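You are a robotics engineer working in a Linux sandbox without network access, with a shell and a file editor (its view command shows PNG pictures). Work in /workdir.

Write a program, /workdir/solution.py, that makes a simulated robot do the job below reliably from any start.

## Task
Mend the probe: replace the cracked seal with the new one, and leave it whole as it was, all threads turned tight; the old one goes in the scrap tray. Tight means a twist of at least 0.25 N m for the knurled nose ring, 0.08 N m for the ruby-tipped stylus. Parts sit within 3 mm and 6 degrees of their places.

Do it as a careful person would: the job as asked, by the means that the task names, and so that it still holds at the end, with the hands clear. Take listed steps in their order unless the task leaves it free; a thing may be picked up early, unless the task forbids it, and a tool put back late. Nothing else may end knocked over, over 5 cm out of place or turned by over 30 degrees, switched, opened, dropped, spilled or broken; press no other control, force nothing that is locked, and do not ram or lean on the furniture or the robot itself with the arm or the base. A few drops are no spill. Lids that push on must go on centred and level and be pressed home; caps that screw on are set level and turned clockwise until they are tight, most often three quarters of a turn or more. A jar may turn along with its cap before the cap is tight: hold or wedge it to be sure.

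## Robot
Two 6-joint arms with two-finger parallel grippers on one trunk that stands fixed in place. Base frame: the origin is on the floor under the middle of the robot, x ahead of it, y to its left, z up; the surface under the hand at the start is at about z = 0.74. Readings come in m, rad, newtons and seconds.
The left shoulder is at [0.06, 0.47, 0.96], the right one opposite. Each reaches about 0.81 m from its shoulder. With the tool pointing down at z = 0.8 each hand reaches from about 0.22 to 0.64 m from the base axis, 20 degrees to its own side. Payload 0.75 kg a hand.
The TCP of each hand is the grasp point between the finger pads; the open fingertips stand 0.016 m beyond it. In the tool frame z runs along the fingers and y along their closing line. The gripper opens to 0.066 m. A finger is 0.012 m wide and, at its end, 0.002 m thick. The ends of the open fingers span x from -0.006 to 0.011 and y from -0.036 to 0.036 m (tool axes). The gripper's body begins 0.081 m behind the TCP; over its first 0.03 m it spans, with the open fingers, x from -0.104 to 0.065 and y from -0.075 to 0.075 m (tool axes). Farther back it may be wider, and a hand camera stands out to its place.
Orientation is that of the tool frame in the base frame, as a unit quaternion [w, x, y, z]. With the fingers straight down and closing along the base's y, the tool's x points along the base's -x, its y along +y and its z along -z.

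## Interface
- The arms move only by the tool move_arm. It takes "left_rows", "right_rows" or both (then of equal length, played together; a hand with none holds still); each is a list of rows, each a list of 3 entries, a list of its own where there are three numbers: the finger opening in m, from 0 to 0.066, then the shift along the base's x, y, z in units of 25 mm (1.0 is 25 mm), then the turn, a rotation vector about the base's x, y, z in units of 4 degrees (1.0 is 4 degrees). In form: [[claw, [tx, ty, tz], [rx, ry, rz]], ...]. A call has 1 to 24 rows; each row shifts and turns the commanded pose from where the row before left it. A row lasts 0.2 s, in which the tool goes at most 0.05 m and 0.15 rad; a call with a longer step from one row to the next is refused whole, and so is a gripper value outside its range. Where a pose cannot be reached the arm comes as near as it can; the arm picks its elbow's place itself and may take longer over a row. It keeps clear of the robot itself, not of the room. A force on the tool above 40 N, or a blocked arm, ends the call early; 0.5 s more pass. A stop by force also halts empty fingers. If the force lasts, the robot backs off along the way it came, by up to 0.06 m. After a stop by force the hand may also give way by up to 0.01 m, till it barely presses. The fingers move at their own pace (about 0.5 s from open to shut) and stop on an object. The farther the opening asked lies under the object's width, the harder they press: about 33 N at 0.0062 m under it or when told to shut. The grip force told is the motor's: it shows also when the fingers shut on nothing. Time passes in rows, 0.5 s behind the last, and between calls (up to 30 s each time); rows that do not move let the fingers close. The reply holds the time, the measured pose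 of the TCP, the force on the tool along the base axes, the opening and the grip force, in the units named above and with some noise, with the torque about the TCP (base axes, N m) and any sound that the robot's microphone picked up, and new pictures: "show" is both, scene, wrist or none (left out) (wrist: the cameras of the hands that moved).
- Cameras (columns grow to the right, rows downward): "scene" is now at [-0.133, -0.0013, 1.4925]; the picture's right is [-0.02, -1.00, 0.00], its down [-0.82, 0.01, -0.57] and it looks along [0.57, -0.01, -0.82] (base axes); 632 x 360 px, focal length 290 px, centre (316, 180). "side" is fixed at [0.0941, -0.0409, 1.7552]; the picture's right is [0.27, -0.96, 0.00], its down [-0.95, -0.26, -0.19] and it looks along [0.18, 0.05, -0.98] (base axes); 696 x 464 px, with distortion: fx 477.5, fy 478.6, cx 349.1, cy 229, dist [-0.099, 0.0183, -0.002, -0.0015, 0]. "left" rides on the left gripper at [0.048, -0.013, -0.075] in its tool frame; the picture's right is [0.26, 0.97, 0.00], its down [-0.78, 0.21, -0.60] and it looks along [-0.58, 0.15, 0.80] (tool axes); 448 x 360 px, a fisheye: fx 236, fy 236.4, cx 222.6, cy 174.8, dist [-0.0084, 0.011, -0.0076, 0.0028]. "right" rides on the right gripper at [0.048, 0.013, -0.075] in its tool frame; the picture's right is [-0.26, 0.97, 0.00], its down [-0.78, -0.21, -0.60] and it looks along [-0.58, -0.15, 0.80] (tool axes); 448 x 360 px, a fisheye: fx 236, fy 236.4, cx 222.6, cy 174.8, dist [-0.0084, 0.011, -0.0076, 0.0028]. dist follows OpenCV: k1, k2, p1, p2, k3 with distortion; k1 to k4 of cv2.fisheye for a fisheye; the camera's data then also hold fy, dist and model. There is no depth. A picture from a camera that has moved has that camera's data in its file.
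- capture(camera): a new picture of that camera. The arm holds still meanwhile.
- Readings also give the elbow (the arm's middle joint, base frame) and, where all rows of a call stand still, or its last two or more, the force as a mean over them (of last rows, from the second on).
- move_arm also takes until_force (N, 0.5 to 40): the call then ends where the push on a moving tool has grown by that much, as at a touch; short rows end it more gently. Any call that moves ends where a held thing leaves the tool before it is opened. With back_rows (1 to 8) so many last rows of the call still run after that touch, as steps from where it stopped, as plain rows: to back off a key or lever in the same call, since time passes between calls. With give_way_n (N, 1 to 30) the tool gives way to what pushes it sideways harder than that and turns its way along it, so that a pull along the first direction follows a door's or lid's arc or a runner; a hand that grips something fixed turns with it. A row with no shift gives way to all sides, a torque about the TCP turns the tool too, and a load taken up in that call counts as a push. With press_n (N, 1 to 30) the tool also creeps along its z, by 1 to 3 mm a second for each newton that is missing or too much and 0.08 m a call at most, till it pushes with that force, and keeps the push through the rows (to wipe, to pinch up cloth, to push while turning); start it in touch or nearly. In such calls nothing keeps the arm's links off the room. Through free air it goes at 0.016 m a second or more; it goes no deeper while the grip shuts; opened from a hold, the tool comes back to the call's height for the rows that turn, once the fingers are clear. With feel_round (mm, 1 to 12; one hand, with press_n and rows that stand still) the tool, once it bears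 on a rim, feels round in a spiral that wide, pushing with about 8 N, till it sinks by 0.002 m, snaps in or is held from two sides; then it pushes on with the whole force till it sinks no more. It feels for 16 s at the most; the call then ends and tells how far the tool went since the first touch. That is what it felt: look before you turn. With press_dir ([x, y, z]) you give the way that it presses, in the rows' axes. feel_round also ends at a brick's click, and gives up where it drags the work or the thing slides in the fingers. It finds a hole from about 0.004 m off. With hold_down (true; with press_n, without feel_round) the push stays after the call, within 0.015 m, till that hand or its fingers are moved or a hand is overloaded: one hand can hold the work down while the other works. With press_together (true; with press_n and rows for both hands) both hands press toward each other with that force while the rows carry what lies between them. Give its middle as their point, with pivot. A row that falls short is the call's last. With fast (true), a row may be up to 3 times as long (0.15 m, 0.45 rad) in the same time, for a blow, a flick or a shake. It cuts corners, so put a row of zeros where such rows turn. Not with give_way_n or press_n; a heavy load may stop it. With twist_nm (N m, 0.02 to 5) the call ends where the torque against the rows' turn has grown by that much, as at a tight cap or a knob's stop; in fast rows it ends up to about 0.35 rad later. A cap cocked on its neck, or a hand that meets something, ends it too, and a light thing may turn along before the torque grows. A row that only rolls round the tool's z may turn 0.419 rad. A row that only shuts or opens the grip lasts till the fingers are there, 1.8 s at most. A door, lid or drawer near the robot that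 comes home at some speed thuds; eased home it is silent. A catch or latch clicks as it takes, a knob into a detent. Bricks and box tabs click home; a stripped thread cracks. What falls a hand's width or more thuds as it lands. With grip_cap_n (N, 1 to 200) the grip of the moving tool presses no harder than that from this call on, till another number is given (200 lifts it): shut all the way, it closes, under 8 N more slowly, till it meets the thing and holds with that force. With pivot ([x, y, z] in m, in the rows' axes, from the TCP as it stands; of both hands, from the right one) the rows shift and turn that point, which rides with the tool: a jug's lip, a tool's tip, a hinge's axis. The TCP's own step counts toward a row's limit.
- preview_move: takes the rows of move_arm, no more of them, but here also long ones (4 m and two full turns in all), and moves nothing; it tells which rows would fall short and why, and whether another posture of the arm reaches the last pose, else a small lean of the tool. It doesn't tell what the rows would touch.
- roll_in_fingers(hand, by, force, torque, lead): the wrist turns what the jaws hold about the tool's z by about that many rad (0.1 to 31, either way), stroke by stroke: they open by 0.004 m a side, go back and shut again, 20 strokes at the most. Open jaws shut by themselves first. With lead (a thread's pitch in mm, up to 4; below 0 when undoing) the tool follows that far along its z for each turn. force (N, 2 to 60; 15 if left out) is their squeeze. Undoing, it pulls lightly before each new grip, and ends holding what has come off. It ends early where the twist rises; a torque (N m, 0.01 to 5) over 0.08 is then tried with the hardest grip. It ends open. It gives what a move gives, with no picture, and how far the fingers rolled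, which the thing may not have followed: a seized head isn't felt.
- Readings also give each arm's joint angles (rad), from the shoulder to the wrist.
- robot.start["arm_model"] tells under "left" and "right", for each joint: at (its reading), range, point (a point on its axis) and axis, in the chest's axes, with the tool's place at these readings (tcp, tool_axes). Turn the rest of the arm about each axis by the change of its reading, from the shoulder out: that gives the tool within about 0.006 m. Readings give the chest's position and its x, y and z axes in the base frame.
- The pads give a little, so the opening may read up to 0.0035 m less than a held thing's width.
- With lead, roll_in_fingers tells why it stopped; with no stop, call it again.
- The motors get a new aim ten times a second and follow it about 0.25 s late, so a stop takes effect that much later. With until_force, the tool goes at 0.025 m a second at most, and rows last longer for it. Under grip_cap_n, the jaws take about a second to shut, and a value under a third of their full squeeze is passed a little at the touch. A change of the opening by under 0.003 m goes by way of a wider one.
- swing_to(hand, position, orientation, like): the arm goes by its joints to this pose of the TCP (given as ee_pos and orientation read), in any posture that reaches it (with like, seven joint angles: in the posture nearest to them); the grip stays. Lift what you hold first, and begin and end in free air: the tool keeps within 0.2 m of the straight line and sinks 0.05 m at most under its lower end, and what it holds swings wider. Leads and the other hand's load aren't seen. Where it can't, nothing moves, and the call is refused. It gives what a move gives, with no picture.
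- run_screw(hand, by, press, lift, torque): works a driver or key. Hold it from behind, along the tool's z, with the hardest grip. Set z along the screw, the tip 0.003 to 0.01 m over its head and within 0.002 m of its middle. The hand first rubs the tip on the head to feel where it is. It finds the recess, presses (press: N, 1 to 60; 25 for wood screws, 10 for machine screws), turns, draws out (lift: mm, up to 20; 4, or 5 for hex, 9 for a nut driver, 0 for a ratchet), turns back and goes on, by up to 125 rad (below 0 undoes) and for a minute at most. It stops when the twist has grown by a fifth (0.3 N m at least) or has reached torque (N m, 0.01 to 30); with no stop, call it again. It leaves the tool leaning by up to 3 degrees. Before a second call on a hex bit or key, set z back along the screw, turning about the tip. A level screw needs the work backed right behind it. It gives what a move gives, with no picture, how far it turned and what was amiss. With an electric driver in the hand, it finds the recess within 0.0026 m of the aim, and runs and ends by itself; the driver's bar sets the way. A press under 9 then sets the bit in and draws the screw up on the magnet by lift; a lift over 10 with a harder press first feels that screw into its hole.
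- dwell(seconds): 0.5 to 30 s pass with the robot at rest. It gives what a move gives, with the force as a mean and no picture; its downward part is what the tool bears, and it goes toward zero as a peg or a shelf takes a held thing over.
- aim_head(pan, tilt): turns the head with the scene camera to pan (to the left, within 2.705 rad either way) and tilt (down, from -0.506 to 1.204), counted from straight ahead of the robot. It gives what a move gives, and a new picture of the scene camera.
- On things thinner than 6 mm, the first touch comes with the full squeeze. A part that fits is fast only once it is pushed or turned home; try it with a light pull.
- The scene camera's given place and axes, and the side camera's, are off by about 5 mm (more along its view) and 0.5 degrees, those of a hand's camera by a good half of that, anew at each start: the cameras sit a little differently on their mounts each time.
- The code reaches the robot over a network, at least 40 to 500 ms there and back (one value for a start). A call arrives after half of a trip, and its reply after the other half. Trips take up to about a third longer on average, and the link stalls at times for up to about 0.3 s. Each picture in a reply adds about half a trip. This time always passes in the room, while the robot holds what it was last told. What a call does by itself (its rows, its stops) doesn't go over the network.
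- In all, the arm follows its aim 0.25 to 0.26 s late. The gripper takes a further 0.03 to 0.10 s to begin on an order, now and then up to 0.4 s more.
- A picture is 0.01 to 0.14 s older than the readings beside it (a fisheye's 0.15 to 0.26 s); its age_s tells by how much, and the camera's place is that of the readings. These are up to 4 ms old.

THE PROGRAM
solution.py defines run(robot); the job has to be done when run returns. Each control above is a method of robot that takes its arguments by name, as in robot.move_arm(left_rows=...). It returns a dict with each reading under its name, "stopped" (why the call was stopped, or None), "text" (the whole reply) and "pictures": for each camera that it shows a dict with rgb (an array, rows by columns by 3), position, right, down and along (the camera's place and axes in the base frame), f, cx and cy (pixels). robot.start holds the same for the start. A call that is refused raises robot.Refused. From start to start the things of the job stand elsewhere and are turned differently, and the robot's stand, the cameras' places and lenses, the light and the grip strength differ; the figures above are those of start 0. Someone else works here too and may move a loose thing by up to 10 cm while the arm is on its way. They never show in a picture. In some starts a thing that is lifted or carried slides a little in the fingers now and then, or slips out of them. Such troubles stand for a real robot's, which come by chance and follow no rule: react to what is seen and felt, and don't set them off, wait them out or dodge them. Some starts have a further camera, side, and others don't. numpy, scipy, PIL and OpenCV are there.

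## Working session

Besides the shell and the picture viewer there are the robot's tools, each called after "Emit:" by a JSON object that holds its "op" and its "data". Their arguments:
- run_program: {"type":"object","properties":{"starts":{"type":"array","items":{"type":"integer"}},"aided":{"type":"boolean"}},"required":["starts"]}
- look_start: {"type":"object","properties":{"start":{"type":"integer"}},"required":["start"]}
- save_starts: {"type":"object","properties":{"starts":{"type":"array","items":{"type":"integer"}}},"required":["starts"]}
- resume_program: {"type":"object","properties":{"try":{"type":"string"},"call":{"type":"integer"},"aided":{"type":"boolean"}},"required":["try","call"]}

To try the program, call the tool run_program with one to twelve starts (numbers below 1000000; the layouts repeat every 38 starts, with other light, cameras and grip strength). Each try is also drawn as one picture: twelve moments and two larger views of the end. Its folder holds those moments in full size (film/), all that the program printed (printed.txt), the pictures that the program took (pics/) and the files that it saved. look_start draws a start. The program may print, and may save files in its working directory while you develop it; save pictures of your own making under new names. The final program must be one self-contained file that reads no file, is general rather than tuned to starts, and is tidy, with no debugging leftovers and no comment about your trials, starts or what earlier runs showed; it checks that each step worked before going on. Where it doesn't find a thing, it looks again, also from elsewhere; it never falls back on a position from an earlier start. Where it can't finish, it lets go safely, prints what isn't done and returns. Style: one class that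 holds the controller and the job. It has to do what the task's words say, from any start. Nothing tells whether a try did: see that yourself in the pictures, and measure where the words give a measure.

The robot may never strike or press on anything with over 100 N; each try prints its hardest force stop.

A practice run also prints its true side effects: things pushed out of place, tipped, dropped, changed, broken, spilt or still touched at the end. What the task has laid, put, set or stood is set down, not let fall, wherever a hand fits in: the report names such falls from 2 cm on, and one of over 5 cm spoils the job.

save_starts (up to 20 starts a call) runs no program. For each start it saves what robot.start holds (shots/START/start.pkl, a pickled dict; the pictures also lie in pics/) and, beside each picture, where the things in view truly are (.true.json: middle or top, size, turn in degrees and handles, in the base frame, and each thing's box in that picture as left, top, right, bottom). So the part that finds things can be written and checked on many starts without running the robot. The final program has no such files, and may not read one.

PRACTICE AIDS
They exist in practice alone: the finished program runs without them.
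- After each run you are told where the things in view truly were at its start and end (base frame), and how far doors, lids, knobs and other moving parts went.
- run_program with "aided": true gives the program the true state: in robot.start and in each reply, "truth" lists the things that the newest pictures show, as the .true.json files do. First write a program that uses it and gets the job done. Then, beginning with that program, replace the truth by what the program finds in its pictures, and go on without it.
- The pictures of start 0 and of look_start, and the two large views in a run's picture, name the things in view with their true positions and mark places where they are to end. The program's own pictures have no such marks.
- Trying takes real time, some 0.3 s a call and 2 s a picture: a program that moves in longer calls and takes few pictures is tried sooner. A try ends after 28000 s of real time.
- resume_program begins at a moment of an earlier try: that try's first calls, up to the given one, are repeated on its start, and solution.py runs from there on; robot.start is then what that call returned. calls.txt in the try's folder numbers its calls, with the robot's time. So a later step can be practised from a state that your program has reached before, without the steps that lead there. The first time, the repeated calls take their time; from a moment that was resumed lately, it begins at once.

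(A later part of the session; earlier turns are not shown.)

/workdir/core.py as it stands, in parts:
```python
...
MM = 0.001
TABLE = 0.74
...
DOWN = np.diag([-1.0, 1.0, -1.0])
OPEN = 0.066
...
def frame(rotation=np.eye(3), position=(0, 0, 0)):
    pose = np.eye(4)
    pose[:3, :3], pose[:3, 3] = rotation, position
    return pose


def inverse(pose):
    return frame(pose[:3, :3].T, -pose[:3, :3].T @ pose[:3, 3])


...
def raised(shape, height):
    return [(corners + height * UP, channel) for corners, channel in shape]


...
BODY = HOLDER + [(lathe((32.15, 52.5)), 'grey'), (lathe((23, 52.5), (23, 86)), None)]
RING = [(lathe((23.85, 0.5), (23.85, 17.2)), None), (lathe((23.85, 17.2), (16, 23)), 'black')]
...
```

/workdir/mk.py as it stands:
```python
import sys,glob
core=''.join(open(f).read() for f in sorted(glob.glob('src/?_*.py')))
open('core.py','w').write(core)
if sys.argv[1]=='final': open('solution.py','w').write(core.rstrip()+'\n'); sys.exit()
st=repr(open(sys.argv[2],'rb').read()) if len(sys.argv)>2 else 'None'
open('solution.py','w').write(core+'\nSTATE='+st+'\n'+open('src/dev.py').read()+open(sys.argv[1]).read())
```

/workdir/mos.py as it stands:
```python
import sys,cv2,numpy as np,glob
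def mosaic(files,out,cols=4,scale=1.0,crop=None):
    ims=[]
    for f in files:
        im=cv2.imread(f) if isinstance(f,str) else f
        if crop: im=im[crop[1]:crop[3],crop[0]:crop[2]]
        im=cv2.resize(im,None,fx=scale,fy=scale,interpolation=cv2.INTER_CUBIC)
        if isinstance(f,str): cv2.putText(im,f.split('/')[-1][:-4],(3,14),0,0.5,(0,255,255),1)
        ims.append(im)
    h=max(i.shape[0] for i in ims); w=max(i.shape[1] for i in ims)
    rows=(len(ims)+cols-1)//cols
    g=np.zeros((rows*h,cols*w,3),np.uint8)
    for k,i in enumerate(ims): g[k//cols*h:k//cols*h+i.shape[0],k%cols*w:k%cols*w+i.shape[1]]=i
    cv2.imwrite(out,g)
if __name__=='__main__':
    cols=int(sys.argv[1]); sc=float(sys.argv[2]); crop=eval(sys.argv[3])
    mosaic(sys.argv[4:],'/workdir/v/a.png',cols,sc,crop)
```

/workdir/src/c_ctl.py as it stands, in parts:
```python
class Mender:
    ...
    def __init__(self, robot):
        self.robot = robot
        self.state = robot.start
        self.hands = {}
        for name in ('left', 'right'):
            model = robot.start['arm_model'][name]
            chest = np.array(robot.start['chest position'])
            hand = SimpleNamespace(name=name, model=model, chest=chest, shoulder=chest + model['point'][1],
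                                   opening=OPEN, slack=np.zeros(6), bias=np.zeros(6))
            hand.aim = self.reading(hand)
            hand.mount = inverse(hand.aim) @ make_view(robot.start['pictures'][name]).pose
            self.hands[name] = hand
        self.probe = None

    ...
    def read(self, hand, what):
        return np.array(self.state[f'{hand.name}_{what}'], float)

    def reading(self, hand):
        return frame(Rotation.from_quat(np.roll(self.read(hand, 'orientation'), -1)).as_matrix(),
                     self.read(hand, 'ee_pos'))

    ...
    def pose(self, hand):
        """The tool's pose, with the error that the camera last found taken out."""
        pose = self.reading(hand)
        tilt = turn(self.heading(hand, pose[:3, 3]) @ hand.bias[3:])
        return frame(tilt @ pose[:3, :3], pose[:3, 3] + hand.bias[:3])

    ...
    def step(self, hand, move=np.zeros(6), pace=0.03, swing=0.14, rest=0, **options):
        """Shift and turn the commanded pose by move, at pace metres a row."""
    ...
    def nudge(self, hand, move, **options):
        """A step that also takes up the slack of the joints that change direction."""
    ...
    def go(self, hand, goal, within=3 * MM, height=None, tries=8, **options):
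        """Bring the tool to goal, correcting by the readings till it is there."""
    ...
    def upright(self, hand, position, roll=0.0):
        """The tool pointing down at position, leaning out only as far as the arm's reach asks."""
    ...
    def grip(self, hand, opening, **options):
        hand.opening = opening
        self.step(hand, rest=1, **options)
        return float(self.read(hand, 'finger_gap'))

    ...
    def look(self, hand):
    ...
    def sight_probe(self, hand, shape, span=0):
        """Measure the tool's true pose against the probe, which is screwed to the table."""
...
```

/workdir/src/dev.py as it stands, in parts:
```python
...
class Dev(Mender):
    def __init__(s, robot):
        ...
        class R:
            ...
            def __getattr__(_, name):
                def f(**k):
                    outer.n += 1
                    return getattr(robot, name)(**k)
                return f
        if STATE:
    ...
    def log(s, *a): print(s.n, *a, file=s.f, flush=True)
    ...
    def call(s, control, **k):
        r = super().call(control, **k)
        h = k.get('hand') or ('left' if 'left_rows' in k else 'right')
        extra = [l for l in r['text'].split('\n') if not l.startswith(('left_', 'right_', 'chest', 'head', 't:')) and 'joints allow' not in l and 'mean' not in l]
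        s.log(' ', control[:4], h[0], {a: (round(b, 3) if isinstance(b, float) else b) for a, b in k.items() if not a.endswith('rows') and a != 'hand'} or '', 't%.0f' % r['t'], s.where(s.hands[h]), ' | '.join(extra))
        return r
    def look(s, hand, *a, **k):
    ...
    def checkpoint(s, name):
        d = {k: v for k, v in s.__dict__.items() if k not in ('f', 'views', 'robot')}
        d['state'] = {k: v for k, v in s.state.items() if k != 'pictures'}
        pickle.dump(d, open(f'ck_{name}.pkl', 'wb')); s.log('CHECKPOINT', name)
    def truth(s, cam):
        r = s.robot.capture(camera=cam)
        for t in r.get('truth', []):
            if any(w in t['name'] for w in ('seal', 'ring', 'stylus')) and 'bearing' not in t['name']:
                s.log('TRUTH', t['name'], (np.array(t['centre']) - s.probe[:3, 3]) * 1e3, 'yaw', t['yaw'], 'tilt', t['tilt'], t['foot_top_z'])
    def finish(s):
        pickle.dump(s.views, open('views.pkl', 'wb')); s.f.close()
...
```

```bash
cd /workdir; grep -v "TRUTH new\|TRUTH knur" runs/010_start0/log.txt | cut -c1-200
```

```text
1   move r  t2 p[-187.5 -453.1  318.1] tilt[0.3 1.2] q6 -0.04 gap 66.0/0N F[3 3 3] T[-0.05 -0.12 -0.13] 
1 t: 2.4
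left_ee_pos: [0.3111, 0.1689, 1.0774]
left_orientation: [-0.006, 0.002, 1.0, 0.007]
left_wrist_force: [2.6, -3.2, 2.8]
left_ft_torque: [0.05, 0.09, -0.01]
left_finger_gap: 0.066
left_finger_force: 0.1
left_joint angles: [0.874, 0.127, 0.0, 1.353, 0.002, 1.681, 0.871]
left_elbow: [0.122, 0.3951, 1.2498]
right_ee_pos: [0.2225, -0.4031, 1.0581]
right_orientation: [0.005, -0.204, 0.979, 0.01]
right_wrist_force: [3.2, 2.8, 3.4]
right_ft_torque: [-0.05, -0.12, -0.13]
right_finger_gap: 0.066
right_finger_force: 0.1
right_joint angles: [0.37, -0.621, 0.0, 2.128, 0.019, 1.621, -0.042]
right_elbow: [-0.0581, -0.5161, 1.2389]
right joints allow a turn about the tool's z of: [2.967, -2.967]
chest position: [0.0001, -0.0001, 0.9601]
chest axes: [[1.0, 0.0, 0.0], [0.0, 1.0, 0.0], [0.0, 0.0, 1.0]]
head pan, tilt: [-0.017, 0.962]
2   move l  t6 p[ -2.9  -0.2 203.6] tilt[-1.9  1.2] q6 -1.20 gap 66.0/0N F[-12  13  -3] T[-0.07 -0.09  0.1 ] 
3   move l  t7 p[  2.4  -0.5 211. ] tilt[0.1 0.3] q6 -1.21 gap 66.0/0N F[ 11 -13   1] T[0.04 0.12 0.11] 
4 CALIBRATE_CAMERA 0.9741379310344828 
5 SIGHT_PROBE (0.9662447257383966, 237) bias [ 1.28  0.48 -0.6 ] [ 2.79  0.78 -2.07]
6   move l  t10 p[  5.1   4.5 190.6] tilt[4.1 2.7] q6 0.05 gap 66.0/0N F[ 8 -9  1] T[ 0.01  0.07 -0.09] 
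7   move l  t10 p[ -5.9  -1.6 186.2] tilt[-0.3  0.6] q6 0.03 gap 66.0/0N F[-12  12  -2] T[-0.05 -0.09  0.13] 
8   move l  t11 p[ -2.3  -0.3 187.3] tilt[-0.4  0.4] q6 0.02 gap 66.0/0N F[-10  12  -2] T[-0.07 -0.11  0.11] 
9   move l  t12 p[ -0.7   0.2 188.3] tilt[-0.3  0.4] q6 0.02 gap 66.0/0N F[-12  13  -3] T[-0.05 -0.06  0.14] 
10 SIGHT_PROBE (0.9349593495934959, 246) bias [ 1.13  0.32 -0.89] [ 2.82  0.96 -2.4 ]
11   move l  t14 p[  4.1   1.8 189.5] tilt[0.7 1.4] q6 1.36 gap 66.0/0N F[-11  12  -2] T[-0.11  0.   -0.08] 
12 SIGHT_PROBE (0.9670781893004116, 243) bias [ 0.92  0.02 -0.64] [ 2.46  1.06 -5.02]
12 [ 860.  742.    0.  867.   24. 1527. 1363.]
13   move l  t15 p[  3.5   3.6 188.9] tilt[0.1 2.8] q6 2.72 gap 66.0/0N F[-11  13  -2] T[-0.13 -0.01 -0.11] 
14 SIGHT_PROBE (0.9634146341463414, 246) bias [ 1.85  0.48 -0.07] [ 2.39  0.67 -4.26]
14 [ 864.  756.    0.  843.   14. 1559. 2717.]
15   move l  t18 p[ -0.8   0.5 179. ] tilt[-1.5  1.1] q6 0.02 gap 66.0/0N F[-2  2 -4] T[-0.05 -0.12  0.1 ] 
16 SIGHT_PROBE (0.9571984435797666, 257) bias [ 2.02  0.05 -0.95] [ 3.13  0.77 -0.32]
16 [ 860.  756.    0.  878.   51. 1527.   24.]
17   move l  t20 p[  0.6   0.2 188.9] tilt[-1.4  1.7] q6 -1.32 gap 66.0/0N F[-11  13  -2] T[-0.08 -0.1   0.14] 
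18 SIGHT_PROBE (0.9586776859504132, 242) bias [ 1.7   0.88 -0.72] [ 2.8   0.63 -0.11]
18 [  859.   764.     0.   827.    52.  1574. -1325.]
19   move l  t21 p[  5.6   2.3 189.1] tilt[-0.6  2.5] q6 -2.66 gap 66.0/0N F[ 3 -3  2] T[0.01 0.12 0.13] 
20 SIGHT_PROBE (0.8293650793650794, 252) bias [ 0.66  1.78 -0.09] [ 2.54  0.97 -0.04]
20 [  859.   784.     0.   792.    30.  1595. -2663.]
21   move l  t22 p[ -5.9  -2.7 147. ] tilt[ 0.2 -0.2] q6 -2.73 gap 66.0/0N F[ 10 -10  -1] T[0.02 0.01 0.15] 
22   move l  t23 p[ -2.7  -0.  145. ] tilt[-0.3  0.4] q6 -2.72 gap 66.0/0N F[-10  12  -1] T[-0.09 -0.06 -0.09] 
23   move l  t24 p[  0.2   0.1 144.3] tilt[-0.3  0.4] q6 -2.72 gap 66.0/0N F[-10  12  -1] T[-0.11 -0.08 -0.05] 
24 SIGHT_PROBE (0.8856209150326797, 306) bias [ 1.1   0.8  -1.12] [ 2.68  0.61 -2.82]
25   move l  t25 p[  0.9   0.4 130.1] tilt[ 0.2 -0.1] q6 -2.68 gap 66.0/0N F[ 2 -4  2] T[ 0.13  0.02 -0.13] 
26   move l  t26 p[  1.3   0.4 127.6] tilt[ 0.3 -0.2] q6 -2.68 gap 66.0/0N F[ 2 -3  3] T[ 0.11  0.02 -0.13] 
27   move l  t26 p[  1.2   0.5 127.3] tilt[ 0.3 -0.2] q6 -2.68 gap 66.0/0N F[ 3 -3  2] T[ 0.08 -0.01 -0.15] 
28   move l  t27 p[  0.5   0.9 126.2] tilt[ 0.2 -0.1] q6 -2.68 gap 66.0/0N F[ 4 -4  2] T[ 0.11  0.05 -0.17] 
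29   move l  t28 p[  0.4   1.  126.1] tilt[ 0.2 -0.1] q6 -2.68 gap 66.0/0N F[ 4 -2  2] T[ 0.11  0.03 -0.12] 
30   move l  t29 p[  0.4   1.1 125.9] tilt[ 0.2 -0.1] q6 -2.67 gap 66.0/0N F[-1  1  1] T[-0.04 -0.14 -0.1 ] 
31   move l  t30 p[  0.1   1.3 125.9] tilt[ 0.1 -0.1] q6 -2.67 gap 66.0/0N F[-5  7  0] T[-0.06 -0.11 -0.12] 
32   move l  t30 p[  0.1   1.7 126. ] tilt[0.  0.1] q6 -2.67 gap 66.0/0N F[-10  12  -1] T[-0.03 -0.11 -0.11] 
33   move l  t31 p[ -0.2   1.5 125.5] tilt[-0.   0.2] q6 -2.67 gap 66.0/0N F[-9 12 -1] T[-0.07 -0.13 -0.13] 
34   move l  t32 p[  0.2   1.  126.2] tilt[-0.   0.2] q6 -2.67 gap 66.0/0N F[-9 13 -2] T[-0.06 -0.11 -0.07] 
35   move l  t33 p[  0.1   0.7 126.8] tilt[-0.   0.2] q6 -2.67 gap 66.0/0N F[-10  13   0] T[-0.05 -0.12 -0.11] 
36 SIGHT_PROBE (0.8438438438438438, 333) bias [ 1.59  0.95 -1.54] [ 2.78  0.44 -2.9 ]
37   move l  t34 p[  1.1  -2.3 131.1] tilt[ 0.3 -0.3] q6 -2.67 gap 66.0/0N F[-10  11   0] T[-0.03 -0.12  0.1 ] 
38   move l  t34 p[  1.1  -2.4 131.1] tilt[ 0.2 -0.2] q6 -2.67 gap 66.0/0N F[ 5 -5  1] T[0.09 0.   0.08] 
39   move l  t35 p[ -0.7  -0.3 126.8] tilt[-0.1  0.1] q6 -2.67 gap 66.0/0N F[  9 -10   0] T[0.14 0.06 0.1 ] 
39 CHECKPOINT a
40   move l {'grip_cap_n': 25} t37 p[ -1.9   1.  125.4] tilt[-0.3  0.3] q6 -2.68 gap 17.0/22N F[ 3 -3 -1] T[-0.09  0.01  0.13] 
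41   move l  t40 p[ -1.8  -2.3 126. ] tilt[-0.8 -1.6] q6 -1.36 gap 16.7/21N F[ 10 -12   0] T[ 0.15  0.05 -0.14] 
42 TRUTH ruby-tipped stylus [  0.   0. 136.] yaw -26.0 tilt 0 [0.851, 0.902]
43   move l  t43 p[  2.3  -1.8 126.1] tilt[ 0.4 -2.7] q6 -0.01 gap 16.7/22N F[ 12 -12   0] T[ 0.23 -0.2  -0.18] 
44 TRUTH ruby-tipped stylus [  0.   0. 136.] yaw 52.0 tilt 0 [0.851, 0.902]
45   move l  t46 p[  2.9   1.9 126.1] tilt[ 1.3 -1.7] q6 1.36 gap 16.7/22N F[ 3 -3  0] T[-0.01 -0.17 -0.16] 
46 TRUTH ruby-tipped stylus [  0.   0. 137.] yaw 130.0 tilt 0 [0.851, 0.902]
47   move l  t48 p[ -0.9   3.4 125.9] tilt[ 0.9 -0.2] q6 2.71 gap 16.7/22N F[-9 12  0] T[-0.05 -0.17 -0.07] 
48 TRUTH ruby-tipped stylus [  0.   0. 137.] yaw -152.0 tilt 0 [0.851, 0.902]
50   move l  t50 p[ -1.3   2.7 127.8] tilt[ 0.7 -0.2] q6 2.71 gap 34.7/0N F[-6  9 -2] T[-0.03 -0.12 -0.06] 
51   move l  t54 p[ -0.    0.4 132.1] tilt[ 0.1 -0.4] q6 -2.68 gap 34.7/0N F[-5  6  0] T[-0.05 -0.12  0.08] 
52 TRUTH ruby-tipped stylus [  0.   0. 137.] yaw -152.0 tilt 0 [0.851, 0.902]
53   move l {'grip_cap_n': 25} t56 p[ -0.4   0.4 132.1] tilt[ 0.1 -0.3] q6 -2.68 gap 16.7/23N F[-5  6  0] T[-0.11 -0.05  0.09] 
54   move l  t58 p[  0.2  -0.6 132.4] tilt[-0.6 -1.5] q6 -1.36 gap 16.7/23N F[ 6 -6  4] T[ 0.12 -0.08 -0.16] 
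55 TRUTH ruby-tipped stylus [  0.   0. 137.] yaw -78.0 tilt 0 [0.851, 0.902]
56   move l  t61 p[  0.8   0.1 132.5] tilt[ 0.1 -2.7] q6 -0.01 gap 16.7/24N F[ 7 -6  5] T[ 0.25 -0.04 -0.18] 
57 TRUTH ruby-tipped stylus [  0.   0. 137.] yaw -2.0 tilt 0 [0.851, 0.902]
58   move l  t64 p[  0.5   0.8 132.2] tilt[ 1.4 -1.9] q6 1.36 gap 16.7/23N F[-6  8  0] T[-0.05 -0.05 -0.13] 
59 TRUTH ruby-tipped stylus [  0.   0. 137.] yaw 75.0 tilt 0 [0.852, 0.903]
60   move l  t66 p[ -0.2   0.7 132.2] tilt[ 1.  -0.6] q6 2.72 gap 16.7/22N F[-8 10  0] T[-0.09 -0.12 -0.13] 
61 TRUTH ruby-tipped stylus [  0.   0. 137.] yaw 152.0 tilt 0 [0.852, 0.903]
63   move l  t68 p[ -0.1   0.6 132.2] tilt[ 1.  -0.6] q6 2.72 gap 34.7/0N F[-4  6  0] T[-0.02  0.07 -0.13] 
64   move l  t72 p[ -0.2   0.9 132.1] tilt[-0.1 -0.4] q6 -2.67 gap 34.7/0N F[-4  5  0] T[0.   0.07 0.12] 
65 TRUTH ruby-tipped stylus [  0.   0. 137.] yaw 152.0 tilt 0 [0.852, 0.903]
66   move l {'grip_cap_n': 25} t74 p[ -0.7   0.4 132.4] tilt[-0.1 -0.4] q6 -2.68 gap 17.0/22N F[-8 10  0] T[-0.17 -0.03  0.14] 
67   move l  t76 p[ -0.2  -0.7 132.9] tilt[-0.8 -1.4] q6 -1.36 gap 17.0/22N F[ 1 -1  3] T[ 0.12 -0.01 -0.11] 
68 TRUTH ruby-tipped stylus [  0.   0. 137.] yaw -134.0 tilt 0 [0.852, 0.903]
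69   move l  t79 p[  1.1  -0.5 132.8] tilt[ 0.2 -2.6] q6 -0.01 gap 17.0/23N F[ 7 -8  6] T[ 0.18  0.07 -0.12] 
70 TRUTH ruby-tipped stylus [  0.   0. 138.] yaw -57.0 tilt 0 [0.852, 0.903]
71   move l  t82 p[  1.    1.2 132.7] tilt[ 1.4 -2.1] q6 1.36 gap 17.0/23N F[ 2 -1  4] T[-0.04  0.06 -0.08] 
72 TRUTH ruby-tipped stylus [  0.   0. 138.] yaw 20.0 tilt 0 [0.852, 0.903]
73   move l  t84 p[ -0.4   1.4 132.5] tilt[ 1.  -0.6] q6 2.72 gap 17.0/23N F[-8 12  0] T[-0.12 -0.13 -0.11] 
74 TRUTH ruby-tipped stylus [  0.   0. 138.] yaw 96.0 tilt 0 [0.852, 0.903]
75 CHECKPOINT b
76   move l  t85 p[ -0.5   1.4 132.6] tilt[ 0.9 -0.6] q6 2.72 gap 17.0/23N F[-8 11 -5] T[-0.24 -0.16 -0.11] 
77 TRUTH ruby-tipped stylus [  0.   0. 138.] yaw 96.0 tilt 0 [0.852, 0.903]
78   move l  t86 p[ -0.6   1.4 132.8] tilt[ 0.8 -0.2] q6 2.72 gap 16.7/23N F[ -8  10 -11] T[-0.31 -0.22 -0.08] 
79 TRUTH ruby-tipped stylus [  0.   0. 138.] yaw 96.0 tilt 0 [0.852, 0.903]
80   move l  t87 p[ -0.9   2.2 134.8] tilt[0.5 0.2] q6 2.72 gap 17.0/23N F[ -7  10 -14] T[-0.32 -0.12 -0.08] 
81 TRUTH ruby-tipped stylus [  0.   0. 138.] yaw 92.0 tilt 0 [0.852, 0.903]
82   move l  t88 p[ -1.2   3.4 138.5] tilt[0.3 0.6] q6 2.72 gap 17.0/24N F[ -9  12 -16] T[-0.27 -0.14 -0.07] 
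83 TRUTH ruby-tipped stylus [  0.   0. 138.] yaw 89.0 tilt 0 [0.852, 0.903]
84 CHECKPOINT c
```

```bash
cd /workdir && python3 - <<'E'
s=open('src/dev.py').read()
s=s.replace("""' | '.join(extra))
""","""' | '.join(extra), s.brief(r))
""")
s=s.replace("""    def finish(s):""","""    def brief(s, r):
        out = ''
        if not hasattr(s, 'last'): s.last = {}
        for t in r.get('truth') or []:
            if any(w in t['name'] for w in ('seal', 'nose ring', 'stylus', 'scrap tray', 'leaflet')) and 'centre' in t:
                o = s.probe[:3, 3] if s.probe is not None else 0
                x = '%s%s y%d t%d' % (t['name'][:3], np.rint((np.array(t['centre']) - o) * 1e3).astype(int), t['yaw'], t['tilt'])
                if s.last.get(t['name']) != x: out += ' <' + x + '>'
                s.last[t['name']] = x
        return out
    def finish(s):""")
s=s.replace("""        for t in r.get('truth', []):
            if any(w in t['name'] for w in ('seal', 'ring', 'stylus')) and 'bearing' not in t['name']:
                s.log('TRUTH', t['name'], (np.array(t['centre']) - s.probe[:3, 3]) * 1e3, 'yaw', t['yaw'], 'tilt', t['tilt'], t['foot_top_z'])
""","""        s.log('TRUTH', s.brief(r))
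""")
s=s.replace("""                    return getattr(robot, name)(**k)
""","""                    r = getattr(robot, name)(**k)
                    if name == 'capture':
                        b = outer.brief(r)
                        if b: outer.log('   truth', b)
                    return r
""")
open('src/dev.py','w').write(s)
s=open('src/c_ctl.py').read()
s=s.replace("""            hand.aim = self.reading(hand)
            hand.mount = inverse(hand.aim) @""","""            hand.aim = frame(DOWN, self.read(hand, 'ee_pos'))
            hand.mount = inverse(self.reading(hand)) @""")
open('src/c_ctl.py','w').write(s)
E
cat > e5.py <<'E'
def roll(m,h,a,dz=0,**k):
    z=h.aim[:3,2]
    return m.step(h,np.r_[0,0,dz,-z*a],swing=0.4 if dz==0 else 0.14,**k)
def experiment(m):
    P=m.probe[:3,3]
    h,o=m.hands['left'],m.hands['right']
    R0=Rotation.from_quat([0.002,1.0,0.008,-0.007]).as_matrix()
    h.aim[:3,:3]=h.aim[:3,:3]@R0.T@DOWN
    t0=time.time()
    for k in range(8):
        m.grip(h,0.035); roll(m,h,-5.4)
        m.grip(h,0.0,grip_cap_n=25)
        roll(m,h,5.4)
        z=m.pose(h)[2,3]
        m.step(h,[0,0,0.012,0,0,0]); m.log('real',time.time()-t0)
        m.truth('left'); m.log('real',time.time()-t0)
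        if m.pose(h)[2,3]-z>0.003: break
        m.step(h,[0,0,-0.0115,0,0,0])
    m.checkpoint('b')
    for i in range(3):
        m.step(h,[0,0,0.01,0,0,0]); m.look(h)
    m.checkpoint('c')
E
python3 mk.py e5.py runs/010_start0/ck_b.pkl
```

```text
(no output)
```

Emit:
{"op": "resume_program", "data": {"try": "010_start0", "call": 75, "aided": true}}

```text
start 0: the program ran to its end; ended at 121 s after 26 calls; force stops 0; side effects: tp stylus is still touched; picture: runs/011_start0/film.png
truly, at the start (base frame, m): new seal middle [0.358, 0.166, 0.745], turned -85.0 degrees; knurled nose ring middle [0.41, 0.05, 0.837], turned -90.0 degrees; ruby-tipped stylus middle [0.41, 0.05, 0.876], turned -90.0 degrees; scrap top [0.261, -0.204, 0.744], turned -116.0 degrees; scrap tray middle [0.261, -0.204, 0.754], turned -116.0 degrees; leaflet middle [0.623, -0.042, 0.873], turned -96.0 degrees
truly, at the end (base frame, m): new seal middle [0.358, 0.166, 0.745], turned -85.0 degrees; knurled nose ring middle [0.41, 0.05, 0.837], turned -90.0 degrees; ruby-tipped stylus middle [0.406, 0.053, 0.906], turned -56.0 degrees; scrap top [0.261, -0.204, 0.744], turned -116.0 degrees; leaflet middle [0.623, -0.042, 0.873], turned -96.0 degrees; scrap tray middle [0.261, -0.204, 0.754], turned -116.0 degrees
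```

```bash
cd /workdir; cat runs/011_start0/log.txt | cut -c1-200
```

```text
76   move l  t86 p[ -0.5   1.1 132.6] tilt[ 1.2 -0.6] q6 2.73 gap 35.0/0N F[-7  8  0] T[ 0.    0.06 -0.11]   <new[-52 116   5] y-85 t0> <knu[ 0  0 97] y-90 t0> <rub[  0   0 138] y97 t0> <lea[213 -92 1
77   move l  t89 p[ -0.5  -0.2 131.4] tilt[ 1.  -0.7] q6 -2.66 gap 35.0/0N F[-6  6 -1] T[-0.04 -0.04  0.13]  
78   move l {'grip_cap_n': 25} t91 p[ -0.5   0.3 131.6] tilt[ 0.9 -0.5] q6 -2.67 gap 17.0/23N F[0 0 4] T[0.26 0.12 0.08]   <rub[  0   0 138] y96 t0>
79   move l  t94 p[ -0.    0.6 131.9] tilt[ 1.2 -0.4] q6 2.71 gap 17.0/23N F[ 1 -1  4] T[ 0.02 -0.17 -0.12]   <rub[  0   0 138] y44 t0>
80   move l  t95 p[ -0.6   1.  132.1] tilt[ 1.  -0.3] q6 2.72 gap 17.0/22N F[ -7  10 -13] T[-0.27 -0.25 -0.13]   <rub[  0   0 138] y45 t0>
80 real 12.537272214889526
81 TRUTH 
81 real 13.815418481826782
82   move l  t96 p[ -0.2   0.8 132. ] tilt[ 1.  -0.3] q6 2.72 gap 17.0/23N F[ 4 -3  3] T[ 0.27  0.19 -0.1 ]  
83   move l  t97 p[  0.4  -0.6 131.8] tilt[ 1.1 -0.8] q6 2.72 gap 35.0/0N F[ 4 -4  1] T[ 0.12  0.03 -0.04]  
84   move l  t101 p[ -0.7  -0.2 132.4] tilt[ 0.8 -0.5] q6 -2.67 gap 35.0/0N F[-6  7 -1] T[ 0.01 -0.03  0.11]  
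85   move l {'grip_cap_n': 25} t102 p[ -0.5   0.2 132.4] tilt[ 0.8 -0.4] q6 -2.67 gap 16.7/23N F[ 1 -1  4] T[0.25 0.05 0.03]  
86   move l  t106 p[ -0.    0.5 132.8] tilt[ 1.1 -0.4] q6 2.72 gap 16.7/23N F[ 7 -7  7] T[ 0.27  0.14 -0.15]   <rub[  0   0 139] y-5 t0>
87   move l  t106 p[ -0.6   1.  134.2] tilt[ 0.8 -0.2] q6 2.72 gap 16.7/23N F[ 0  2 -4] T[-0.09 -0.19 -0.12]   <rub[  0   0 140] y-5 t0>
87 real 26.780292987823486
88    truth  <rub[  0   0 141] y-5 t0>
88 TRUTH 
88 real 28.244473457336426
89   move l  t107 p[ -0.   -0.4 135.5] tilt[ 1.  -0.6] q6 2.72 gap 16.7/23N F[ 8 -7  7] T[ 0.21  0.19 -0.03]   <rub[  0  -1 142] y-5 t0>
90   move l  t108 p[  0.6  -0.8 134.2] tilt[ 1.2 -0.8] q6 2.72 gap 34.7/0N F[ 4 -2  2] T[-0.02  0.05 -0.1 ]   <rub[  0   0 139] y-3 t0>
91   move l  t112 p[ -0.4  -0.2 132.8] tilt[ 1.1 -0.7] q6 -2.66 gap 34.7/0N F[-6  8  0] T[-0.08 -0.06  0.08]  
92   move l {'grip_cap_n': 25} t114 p[  0.5   0.1 132.6] tilt[ 1.2 -0.8] q6 -2.67 gap 16.7/23N F[-2  4  0] T[-0.07 -0.12  0.13]   <rub[  0   0 139] y-5 t0>
93   move l  t117 p[ -0.3  -0.9 132.7] tilt[ 1.2 -0.8] q6 2.72 gap 16.7/23N F[ 4 -5  1] T[ 0.04  0.11 -0.08]   <rub[ -1   0 139] y-57 t1>
94   move l  t118 p[ -1.    0.2 135.8] tilt[ 0.9 -0.2] q6 2.72 gap 16.7/24N F[ 1  0 -3] T[-0.12 -0.17 -0.1 ]   <rub[ -1   1 142] y-56 t1>
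94 real 41.91167879104614
95    truth  <rub[ -1   1 143] y-56 t1>
95 TRUTH 
95 real 43.028676986694336
95 CHECKPOINT b
96   move l  t119 p[ -2.8   1.8 141.5] tilt[0.4 0.5] q6 2.73 gap 16.7/23N F[-1  2 -5] T[-0.06 -0.1  -0.11]   <rub[ -3   3 148] y-56 t2>
97    truth  <rub[ -3   3 149] y-56 t2>
98   move l  t120 p[ -2.9   2.  148.5] tilt[0.  0.7] q6 2.73 gap 16.7/24N F[ 1 -1 -7] T[-0.04 -0.11 -0.14]   <rub[ -3   3 155] y-56 t2>
100   move l  t120 p[ -3.4   2.5 159.7] tilt[0.2 0.7] q6 2.73 gap 16.7/23N F[ 0 -1 -5] T[-0.05 -0.08 -0.12]   <rub[ -3   3 166] y-56 t2>
101    truth  <rub[ -4   3 166] y-56 t2>
101 CHECKPOINT c
```

```bash
cd /workdir && cat > e6.py <<'E'
def roll(m,h,a,dz=0,**k):
    z=h.aim[:3,2]
    return m.step(h,np.r_[0,0,dz,-z*a],swing=0.4 if dz==0 else 0.14,**k)
def experiment(m):
    P=m.probe[:3,3]
    h,o=m.hands['left'],m.hands['right']
    ringed=BODY+raised(RING,86*MM)
    m.go(h,m.upright(h,P+[0,0,0.17]),0.003); m.look(h)
    S=np.array([0.29,0.10,TABLE])
    m.go(h,m.upright(h,S+[0,0,0.17]),0.01); m.look(h)
    m.go(h,m.upright(h,S+[0,0,0.04]),0.004); m.look(h)
    m.step(h,rest=10,press_n=2)
    m.look(h)
    m.grip(h,0.04); m.look(h)
    m.nudge(h,np.r_[0,0,0.06,0,0,0]); m.look(h)
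    h.opening=OPEN
    m.go(h,m.upright(h,S+[0,0,0.17]),0.01); m.look(h)
    m.go(h,m.upright(h,P+[0,0,0.16]),0.003); m.sight_probe(h,ringed)
    m.go(h,m.upright(h,P+[0.02,-0.02,0.14],0),0.003); m.sight_probe(h,ringed)
    m.go(h,m.upright(h,P+[0,0,0.135],-2.7),0.002); m.sight_probe(h,ringed)
    m.go(h,m.upright(h,P+[0,0,0.106],-2.7),0.0015,height=0.002); m.sight_probe(h,ringed)
    m.checkpoint('a')
    for k in range(8):
        m.grip(h,0.0,grip_cap_n=200)
        if k==0:
            roll(m,h,0.2);roll(m,h,0.2); roll(m,h,5.0)
        else: roll(m,h,5.4)
        z=m.pose(h)[2,3]
        m.step(h,[0,0,0.014,0,0,0],rest=2)
        if m.read(h,'wrist_force')[2]>-8: break
        m.step(h,[0,0,-0.013,0,0,0])
        m.grip(h,OPEN); roll(m,h,-5.4)
    m.checkpoint('b')
    m.look(h)
    for i in range(4):
        m.step(h,[0,0,0.012,0,0,0]); m.look(h)
    m.go(h,m.upright(h,P+[0,0,0.17]),0.003); m.look(h)
    S=np.array([0.30,0.0,TABLE])
    m.go(h,m.upright(h,S+[0,0,0.17]),0.01); m.look(h)
    m.go(h,m.upright(h,S+[0,0,0.04]),0.004); m.look(h)
    m.step(h,rest=10,press_n=2)
    m.grip(h,OPEN); m.look(h)
    m.nudge(h,np.r_[0,0,0.04,0,0,0]); m.look(h)
    m.go(h,m.upright(h,S+[0,0,0.17]),0.01); m.look(h)
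    m.go(h,m.upright(h,P+[0,0,0.16]),0.003); m.sight_probe(h,BODY)
    m.go(h,m.upright(h,P+[0.02,-0.02,0.14],0),0.003); m.sight_probe(h,BODY)
    m.go(h,m.upright(h,P+[-0.02,0.02,0.14],0),0.003); m.sight_probe(h,BODY)
    m.go(h,m.upright(h,P+[0,0,0.125],0),0.002); m.sight_probe(h,BODY)
    m.checkpoint('c')
E
python3 mk.py e6.py runs/011_start0/ck_c.pkl; cat runs/011_start0/calls.txt | tail -3
```

```text
99 119.6 s capture
100 120.4 s move_arm
101 120.5 s capture
```

Emit:
{"op": "resume_program", "data": {"try": "011_start0", "call": 101, "aided": true}}

```text
start 0: the program ran to its end; ended at 222 s after 92 calls; force stops 0; side effects: none; picture: runs/012_start0/film.png
truly, at the start (base frame, m): new seal middle [0.358, 0.166, 0.745], turned -85.0 degrees; knurled nose ring middle [0.41, 0.05, 0.837], turned -90.0 degrees; ruby-tipped stylus middle [0.41, 0.05, 0.876], turned -90.0 degrees; scrap top [0.261, -0.204, 0.744], turned -116.0 degrees; scrap tray middle [0.261, -0.204, 0.754], turned -116.0 degrees; leaflet middle [0.623, -0.042, 0.873], turned -96.0 degrees
truly, at the end (base frame, m): new seal middle [0.358, 0.166, 0.745], turned -85.0 degrees; knurled nose ring middle [0.298, 0.003, 0.752], turned -106.0 degrees; ruby-tipped stylus middle [0.29, 0.099, 0.765], turned 137.0 degrees; cracked seal middle [0.41, 0.05, 0.839], turned -92.0 degrees; scrap top [0.261, -0.204, 0.744], turned -116.0 degrees; leaflet middle [0.623, -0.042, 0.873], turned -96.0 degrees; scrap tray middle [0.261, -0.204, 0.754], turned -116.0 degrees
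```

```bash
cd /workdir; cat runs/012_start0/log.txt | cut -c1-220
```

```text
102   move l  t125 p[  4.9  -2.4 177. ] tilt[-0.3  8. ] q6 0.08 gap 16.7/24N F[-4  5  0] T[0.03 0.09 0.11]   <rub[  6  -4 184] y152 t7>
103   move l  t126 p[  2.3  -0.1 172. ] tilt[-0.4 -0.2] q6 0.02 gap 16.7/24N F[ 11 -14   0] T[ 0.05 -0.03  0.08]   <rub[  3  -1 178] y150 t1>
105   move l  t128 p[-123.6   48.5  179.3] tilt[ 0.4 -0.6] q6 0.00 gap 16.7/24N F[ 6 -8  0] T[ 0.04  0.09 -0.13]   <rub[-122   48  186] y140 t1>
107   move l  t130 p[-120.4   49.6   38.1] tilt[-0.2  0.1] q6 -0.00 gap 16.7/24N F[ 0 -2  2] T[0.09 0.   0.08]   <rub[-120   49   45] y141 t1>
109   move l {'press_n': 2} t132 p[-120.3   50.1   25. ] tilt[-0.2  0.1] q6 -0.00 gap 16.7/24N F[0 0 3] T[0.13 0.07 0.05]   <rub[-120   49   32] y141 t1>
111   move l  t134 p[-120.3   50.5   24.2] tilt[-0.2  0.2] q6 -0.00 gap 39.4/0N F[-1  0  2] T[0.11 0.12 0.03]   <rub[-120   49   25] y137 t0>
113   move l  t135 p[-119.8   50.4   83.5] tilt[-0.3  0.5] q6 0.01 gap 39.4/0N F[ 0  0 -5] T[-0.12 -0.01 -0.11]  
115   move l  t136 p[-119.2   47.8  166.8] tilt[-0.2 -0.3] q6 0.01 gap 65.6/0N F[-1  0 -5] T[-0.07  0.    0.02]  
117   move l  t138 p[  0.2  -1.1 157.5] tilt[0.1 0.7] q6 0.02 gap 65.6/0N F[-10  12  -2] T[-0.03 -0.01 -0.12]  
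118 SIGHT_PROBE (0.891213389121339, 239) bias [-3.13  2.13 -0.86] [ 2.81  0.83 -2.88]
119   move l  t139 p[ 19.7 -19.8 139.2] tilt[-0.5 -0.1] q6 0.03 gap 65.6/0N F[-11  12  -1] T[ 0.12  0.05 -0.13]  
120    truth  <cra[ 0  0 99] y-90 t0>
120 SIGHT_PROBE (0.9959839357429718, 249) bias [ 1.06  0.92 -1.25] [ 2.88  1.07 -2.58]
121   move l  t144 p[  3.2  -0.2 138.9] tilt[-1.7  7.8] q6 -2.64 gap 65.6/0N F[ 14 -16   0] T[0.03 0.13 0.11]  
122   move l  t145 p[  1.4   0.3 136.5] tilt[-0.1 -0.3] q6 -2.69 gap 65.6/0N F[ 11 -13   0] T[0.05 0.02 0.12]  
123 SIGHT_PROBE (0.9077490774907749, 271) bias [ 0.39 -0.25 -0.83] [ 3.    1.16 -3.03]
124   move l  t146 p[ -0.8  -0.  108.1] tilt[-0.  -0.5] q6 -2.69 gap 65.6/0N F[ 1 -1  3] T[ 0.01  0.09 -0.13]  
125   move l  t147 p[ -1.1   2.8 102.2] tilt[-0.3  0.5] q6 -2.68 gap 65.6/0N F[-10  11   1] T[-0.11 -0.04 -0.06]  
126   move l  t147 p[  0.3   1.5 102.7] tilt[-0.3  0.8] q6 -2.68 gap 65.6/0N F[-10  12   0] T[-0.14 -0.03 -0.08]  
127   move l  t148 p[  0.6   1.2 103.7] tilt[-0.3  0.9] q6 -2.68 gap 65.6/0N F[-10  11  -1] T[-0.11 -0.01 -0.11]  
128   move l  t149 p[  0.7   1.1 103.8] tilt[-0.3  0.9] q6 -2.68 gap 65.6/0N F[-6  8  1] T[-0.12 -0.01 -0.11]  
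129   move l  t150 p[  1.1   0.6 105.4] tilt[-0.2  0.7] q6 -2.68 gap 65.6/0N F[-9 12  0] T[-0.13 -0.04 -0.14]  
130 SIGHT_PROBE (0.7189542483660131, 306) bias [ 1.2   1.2  -1.99] [ 3.27  0.14 -2.72]
130 CHECKPOINT a
131   move l {'grip_cap_n': 200} t151 p[  0.8  -0.1 104.2] tilt[ 0.9 -0.1] q6 -2.67 gap 48.3/33N F[0 0 3] T[-0.12  0.22 -0.09]  
132   move l  t152 p[  0.8   0.1 104.3] tilt[ 0.8 -0.1] q6 -2.48 gap 48.3/33N F[-8  9  1] T[-0.54  0.15 -0.16]   <knu[ 0  0 97] y-79 t0>
133   move l  t153 p[  0.9   0.2 104.2] tilt[0.7 0. ] q6 -2.28 gap 48.3/33N F[-1  4  3] T[-0.52 -0.06 -0.13]   <knu[ 0  0 97] y-68 t0>
134   move l  t156 p[  0.4  -0.9 104.4] tilt[0.5 0.2] q6 2.71 gap 48.3/33N F[-4  5  2] T[ 0.09  0.35 -0.19]   <knu[ 0  0 98] y-142 t0>
135   move l  t157 p[  0.1  -0.7 104.7] tilt[0.5 0.4] q6 2.72 gap 48.3/33N F[ -8   8 -14] T[-0.54 -0.34 -0.09]  
136   move l  t158 p[  0.4  -1.  104.4] tilt[0.5 0.2] q6 2.72 gap 48.3/33N F[ 4 -3  4] T[ 0.13  0.51 -0.15]  
137   move l  t159 p[  0.8  -1.1 104.4] tilt[0.6 0.2] q6 2.72 gap 66.0/0N F[-4  3  1] T[ 0.    0.07 -0.08]  
138   move l  t162 p[  0.8  -0.9 103.1] tilt[0.6 0.2] q6 -2.66 gap 66.0/0N F[-2  2  0] T[-0.07 -0.1   0.06]  
139   move l {'grip_cap_n': 200} t164 p[  0.8  -0.3 102.9] tilt[0.6 0.3] q6 -2.67 gap 48.3/33N F[ 3 -4  2] T[ 0.44 -0.02  0.19]  
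140   move l  t167 p[  0.1  -0.6 103.4] tilt[0.4 0.3] q6 2.71 gap 48.3/33N F[-9 11  0] T[-0.31  0.29 -0.1 ]   <knu[ 0  0 99] y166 t0>
141   move l  t168 p[ -0.2  -0.5 103.6] tilt[0.3 0.8] q6 2.72 gap 48.3/33N F[ -7   8 -12] T[-0.44 -0.28 -0.1 ]  
142   move l  t169 p[  0.2  -0.7 103.4] tilt[0.3 0.7] q6 2.72 gap 48.3/32N F[  9 -10   2] T[ 0.15  0.44 -0.14]  
143   move l  t170 p[  0.8  -1.  101.1] tilt[0.6 0.4] q6 2.72 gap 66.0/0N F[ 8 -9  0] T[ 0.04  0.11 -0.1 ]  
144   move l  t174 p[  0.7  -1.1 100.5] tilt[0.6 0.3] q6 -2.66 gap 66.0/0N F[ 7 -9 -1] T[0.08 0.02 0.08]  
145   move l {'grip_cap_n': 200} t175 p[  0.7  -0.2 100. ] tilt[0.7 0.4] q6 -2.67 gap 48.3/33N F[ 3 -3  0] T[ 0.36 -0.03  0.02]  
146   move l  t178 p[ -0.1  -0.7 100.8] tilt[0.4 0.3] q6 2.72 gap 48.3/33N F[-2  5 -1] T[-0.1   0.41 -0.17]   <knu[  0   0 100] y114 t0>
147   move l  t180 p[ -0.4  -0.3 101.4] tilt[0.  0.9] q6 2.73 gap 48.3/33N F[ -8   8 -14] T[-0.49 -0.26 -0.03]  
148   move l  t180 p[  0.   -0.6 101.1] tilt[0.2 0.7] q6 2.73 gap 48.3/33N F[ 6 -7  1] T[ 0.05  0.45 -0.09]  
149   move l  t181 p[  0.3  -0.4 101.4] tilt[0.2 0.7] q6 2.73 gap 66.0/0N F[ 2 -2 -2] T[0.01 0.05 0.  ]  
150   move l  t185 p[ 0.9 -0.9 99.8] tilt[0.4 0.5] q6 -2.66 gap 66.0/0N F[ 7 -9 -1] T[0.08 0.08 0.1 ]  
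151   move l {'grip_cap_n': 200} t186 p[ 1.2 -0.2 98.9] tilt[0.5 0.5] q6 -2.67 gap 47.9/33N F[ 1 -2  0] T[ 0.2  -0.24  0.04]  
152   move l  t190 p[  0.   -1.1 100.3] tilt[0.5 0.6] q6 2.72 gap 47.9/33N F[-4  4  0] T[-0.05 -0.03 -0.09]   <knu[  0   0 102] y62 t2>
153   move l  t191 p[ -1.6   0.8 108. ] tilt[-0.2  1.5] q6 2.73 gap 47.9/33N F[-3  3 -5] T[-0.1  -0.07 -0.12]   <knu[ -2   2 109] y62 t3>
153 CHECKPOINT b
155   move l  t192 p[ -2.6   1.7 114.5] tilt[-0.4  1.8] q6 2.73 gap 47.9/32N F[ 1 -1 -8] T[-0.08 -0.09 -0.07]   <knu[ -2   3 116] y62 t3> <cra[ 0  0 99] y-92 t1>
157   move l  t193 p[ -2.9   2.1 128. ] tilt[-0.6  1.8] q6 2.73 gap 47.9/33N F[ 0  0 -6] T[-0.12 -0.03 -0.11]   <knu[ -3   3 130] y63 t3> <cra[ 0  0 99] y-92 t0>
159   move l  t194 p[ -2.    1.3 139.9] tilt[-0.6  1.8] q6 2.73 gap 47.9/32N F[ 0  0 -6] T[-0.11 -0.04 -0.11]   <knu[ -2   2 141] y63 t3>
160    truth  <knu[ -2   2 142] y63 t3>
161   move l  t194 p[ -1.6   0.8 152.1] tilt[-0.6  1.8] q6 2.73 gap 47.9/33N F[ 1 -1 -6] T[-0.12 -0.03 -0.11]   <knu[ -1   2 154] y63 t3>
163   move l  t199 p[  4.6  -1.9 182.4] tilt[-0.5  8. ] q6 0.05 gap 47.9/32N F[ 1 -3 -1] T[-0.01  0.09  0.1 ]   <knu[  6  -3 184] y-92 t8>
164   move l  t200 p[ -0.5  -0.6 174.6] tilt[ 0.1 -0.1] q6 0.02 gap 47.9/33N F[ 12 -15  -1] T[ 0.03 -0.03  0.12]   <knu[  1  -2 176] y-92 t0>
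165   move l  t201 p[ -0.9  -0.4 173. ] tilt[-0.1 -0.2] q6 0.02 gap 47.9/33N F[ 10 -12  -2] T[0.1  0.04 0.11]   <knu[  1  -2 174] y-92 t1>
166   move l  t202 p[ -0.4  -0.6 172.4] tilt[ 0.  -0.2] q6 0.02 gap 47.9/33N F[ 10 -13  -1] T[0.09 0.04 0.1 ]   <knu[  1  -2 173] y-92 t1>
168   move l  t203 p[-111.1  -50.9  171.6] tilt[-0.2 -0.3] q6 0.01 gap 47.9/33N F[  8 -16  -1] T[ 0.11 -0.01  0.05]   <knu[-109  -52  172] y-106 t1>
169    truth  <knu[-109  -52  173] y-106 t1>
170   move l  t205 p[-108.9  -49.8   41.1] tilt[ 0.6 -0.1] q6 0.01 gap 47.9/33N F[ 1 -1  1] T[0.08 0.05 0.1 ]   <knu[-108  -51   42] y-106 t0>
172   move l {'press_n': 2} t208 p[-109.9  -48.5   20.2] tilt[0.4 0.3] q6 0.00 gap 47.9/33N F[-3  5  3] T[-0.06 -0.14  0.12]   <knu[-109  -50   21] y-106 t0>
173   move l  t209 p[-111.5  -47.5   18.1] tilt[-0.1  0.5] q6 -0.00 gap 66.0/0N F[-1  4  1] T[0.12 0.05 0.11]   <knu[-112  -47   12] y-106 t0>
175   move l  t210 p[-110.5  -48.4   58.2] tilt[0.  0.5] q6 0.01 gap 66.0/0N F[ 1  0 -4] T[-0.17  0.05 -0.08]  
177   move l  t212 p[-107.4  -54.4  170.5] tilt[0.1 0.2] q6 0.02 gap 66.0/0N F[ 1  0 -6] T[-0.04 -0.08 -0.12]  
179   move l  t214 p[  0.9   3.  156.9] tilt[-0.2  0.1] q6 0.02 gap 66.0/0N F[-10  12  -2] T[-0.06 -0.04 -0.07]  
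180   move l  t214 p[ -2.4  -2.7 160.2] tilt[-0.   0.2] q6 0.02 gap 66.0/0N F[-11  12  -1] T[-0.1  -0.03  0.15]  
181   move l  t215 p[ -2.8  -3.5 159.7] tilt[-0.   0.2] q6 0.02 gap 66.0/0N F[-5  5  1] T[0.05 0.14 0.12]  
182   move l  t216 p[ -2.6  -3.1 159.8] tilt[-0.1  0.2] q6 0.01 gap 66.0/0N F[-11  12  -1] T[-0.1  -0.05  0.09]  
183   move l  t217 p[  0.3  -0.8 159.8] tilt[-0.1  0.2] q6 0.01 gap 66.0/0N F[-3  3  0] T[0.02 0.11 0.13]  
184 SIGHT_PROBE (0.9836065573770492, 183) bias [ 0.59 -0.18 -1.32] [ 2.78  0.95 -2.69]
185   move l  t218 p[ 23.8 -14.8 139.3] tilt[ 0.2 -0. ] q6 0.02 gap 66.0/0N F[-11  13  -1] T[-0.11 -0.03 -0.12]  
186   move l  t218 p[ 20.2 -20.2 139.3] tilt[ 0.2 -0. ] q6 0.03 gap 66.0/0N F[-10  12   0] T[ 0.03  0.03 -0.12]  
187 SIGHT_PROBE (0.9946524064171123, 187) bias [ 3.2   3.09 -1.26] [ 3.16  0.57 -2.26]
188   move l  t220 p[-18.3  15.6 147.7] tilt[ 0.1 -0.4] q6 0.01 gap 66.0/0N F[  9 -11   0] T[ 0.1  -0.02  0.07]  
189   move l  t220 p[-22.   20.5 139. ] tilt[ 0.1 -0.2] q6 0.01 gap 66.0/0N F[ 10 -12  -2] T[0.06 0.11 0.1 ]  
190 SIGHT_PROBE (0.8333333333333334, 168) bias [ 7.99 -1.88  0.02] [ 1.36  3.1  -2.83]
191   move l  t221 p[  0.5   4.  122.4] tilt[-0.4  0.5] q6 0.03 gap 66.0/0N F[-8 10  0] T[ 0.07  0.11 -0.15]  
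192   move l  t222 p[  1.4   0.  125.1] tilt[0.2 0. ] q6 0.04 gap 66.0/0N F[-6  8 -1] T[-0.04 -0.13 -0.1 ]  
193 SIGHT_PROBE (0.8238341968911918, 193) bias [ 4.34  0.53 -1.94] [ 1.93  2.54 -2.93]
193 CHECKPOINT c
```

```bash
cd /workdir && cat > vw.py <<'E'
import sys,pickle,numpy as np,cv2
from mos import mosaic
def show(run,ns=None,cols=4,scale=1.0,crop=None,out='v/a.png'):
    V=pickle.load(open(f'runs/{run}/views.pkl','rb')); ims=[]
    for v in V:
        if ns and v['n'] not in ns: continue
        im=v['rgb'][...,::-1].copy()
        if crop: im=im[crop[1]:crop[3],crop[0]:crop[2]]
        im=cv2.resize(im,None,fx=scale,fy=scale,interpolation=cv2.INTER_CUBIC)
        cv2.putText(im,'%d%s'%(v['n'],v['hand'][0]),(3,14),0,0.5,(0,255,255),1); ims.append(im)
    mosaic(ims,out,cols)
if __name__=='__main__':
    a=sys.argv
    show(a[1],eval(a[2]) if len(a)>2 else None,int(a[3]) if len(a)>3 else 4,float(a[4]) if len(a)>4 else 1,eval(a[5]) if len(a)>5 else None)
E
python3 vw.py 012_start0 [104,108,112,114,116,120,130,167,176,178,184,187] 4 1
```

```text
(no output)
```

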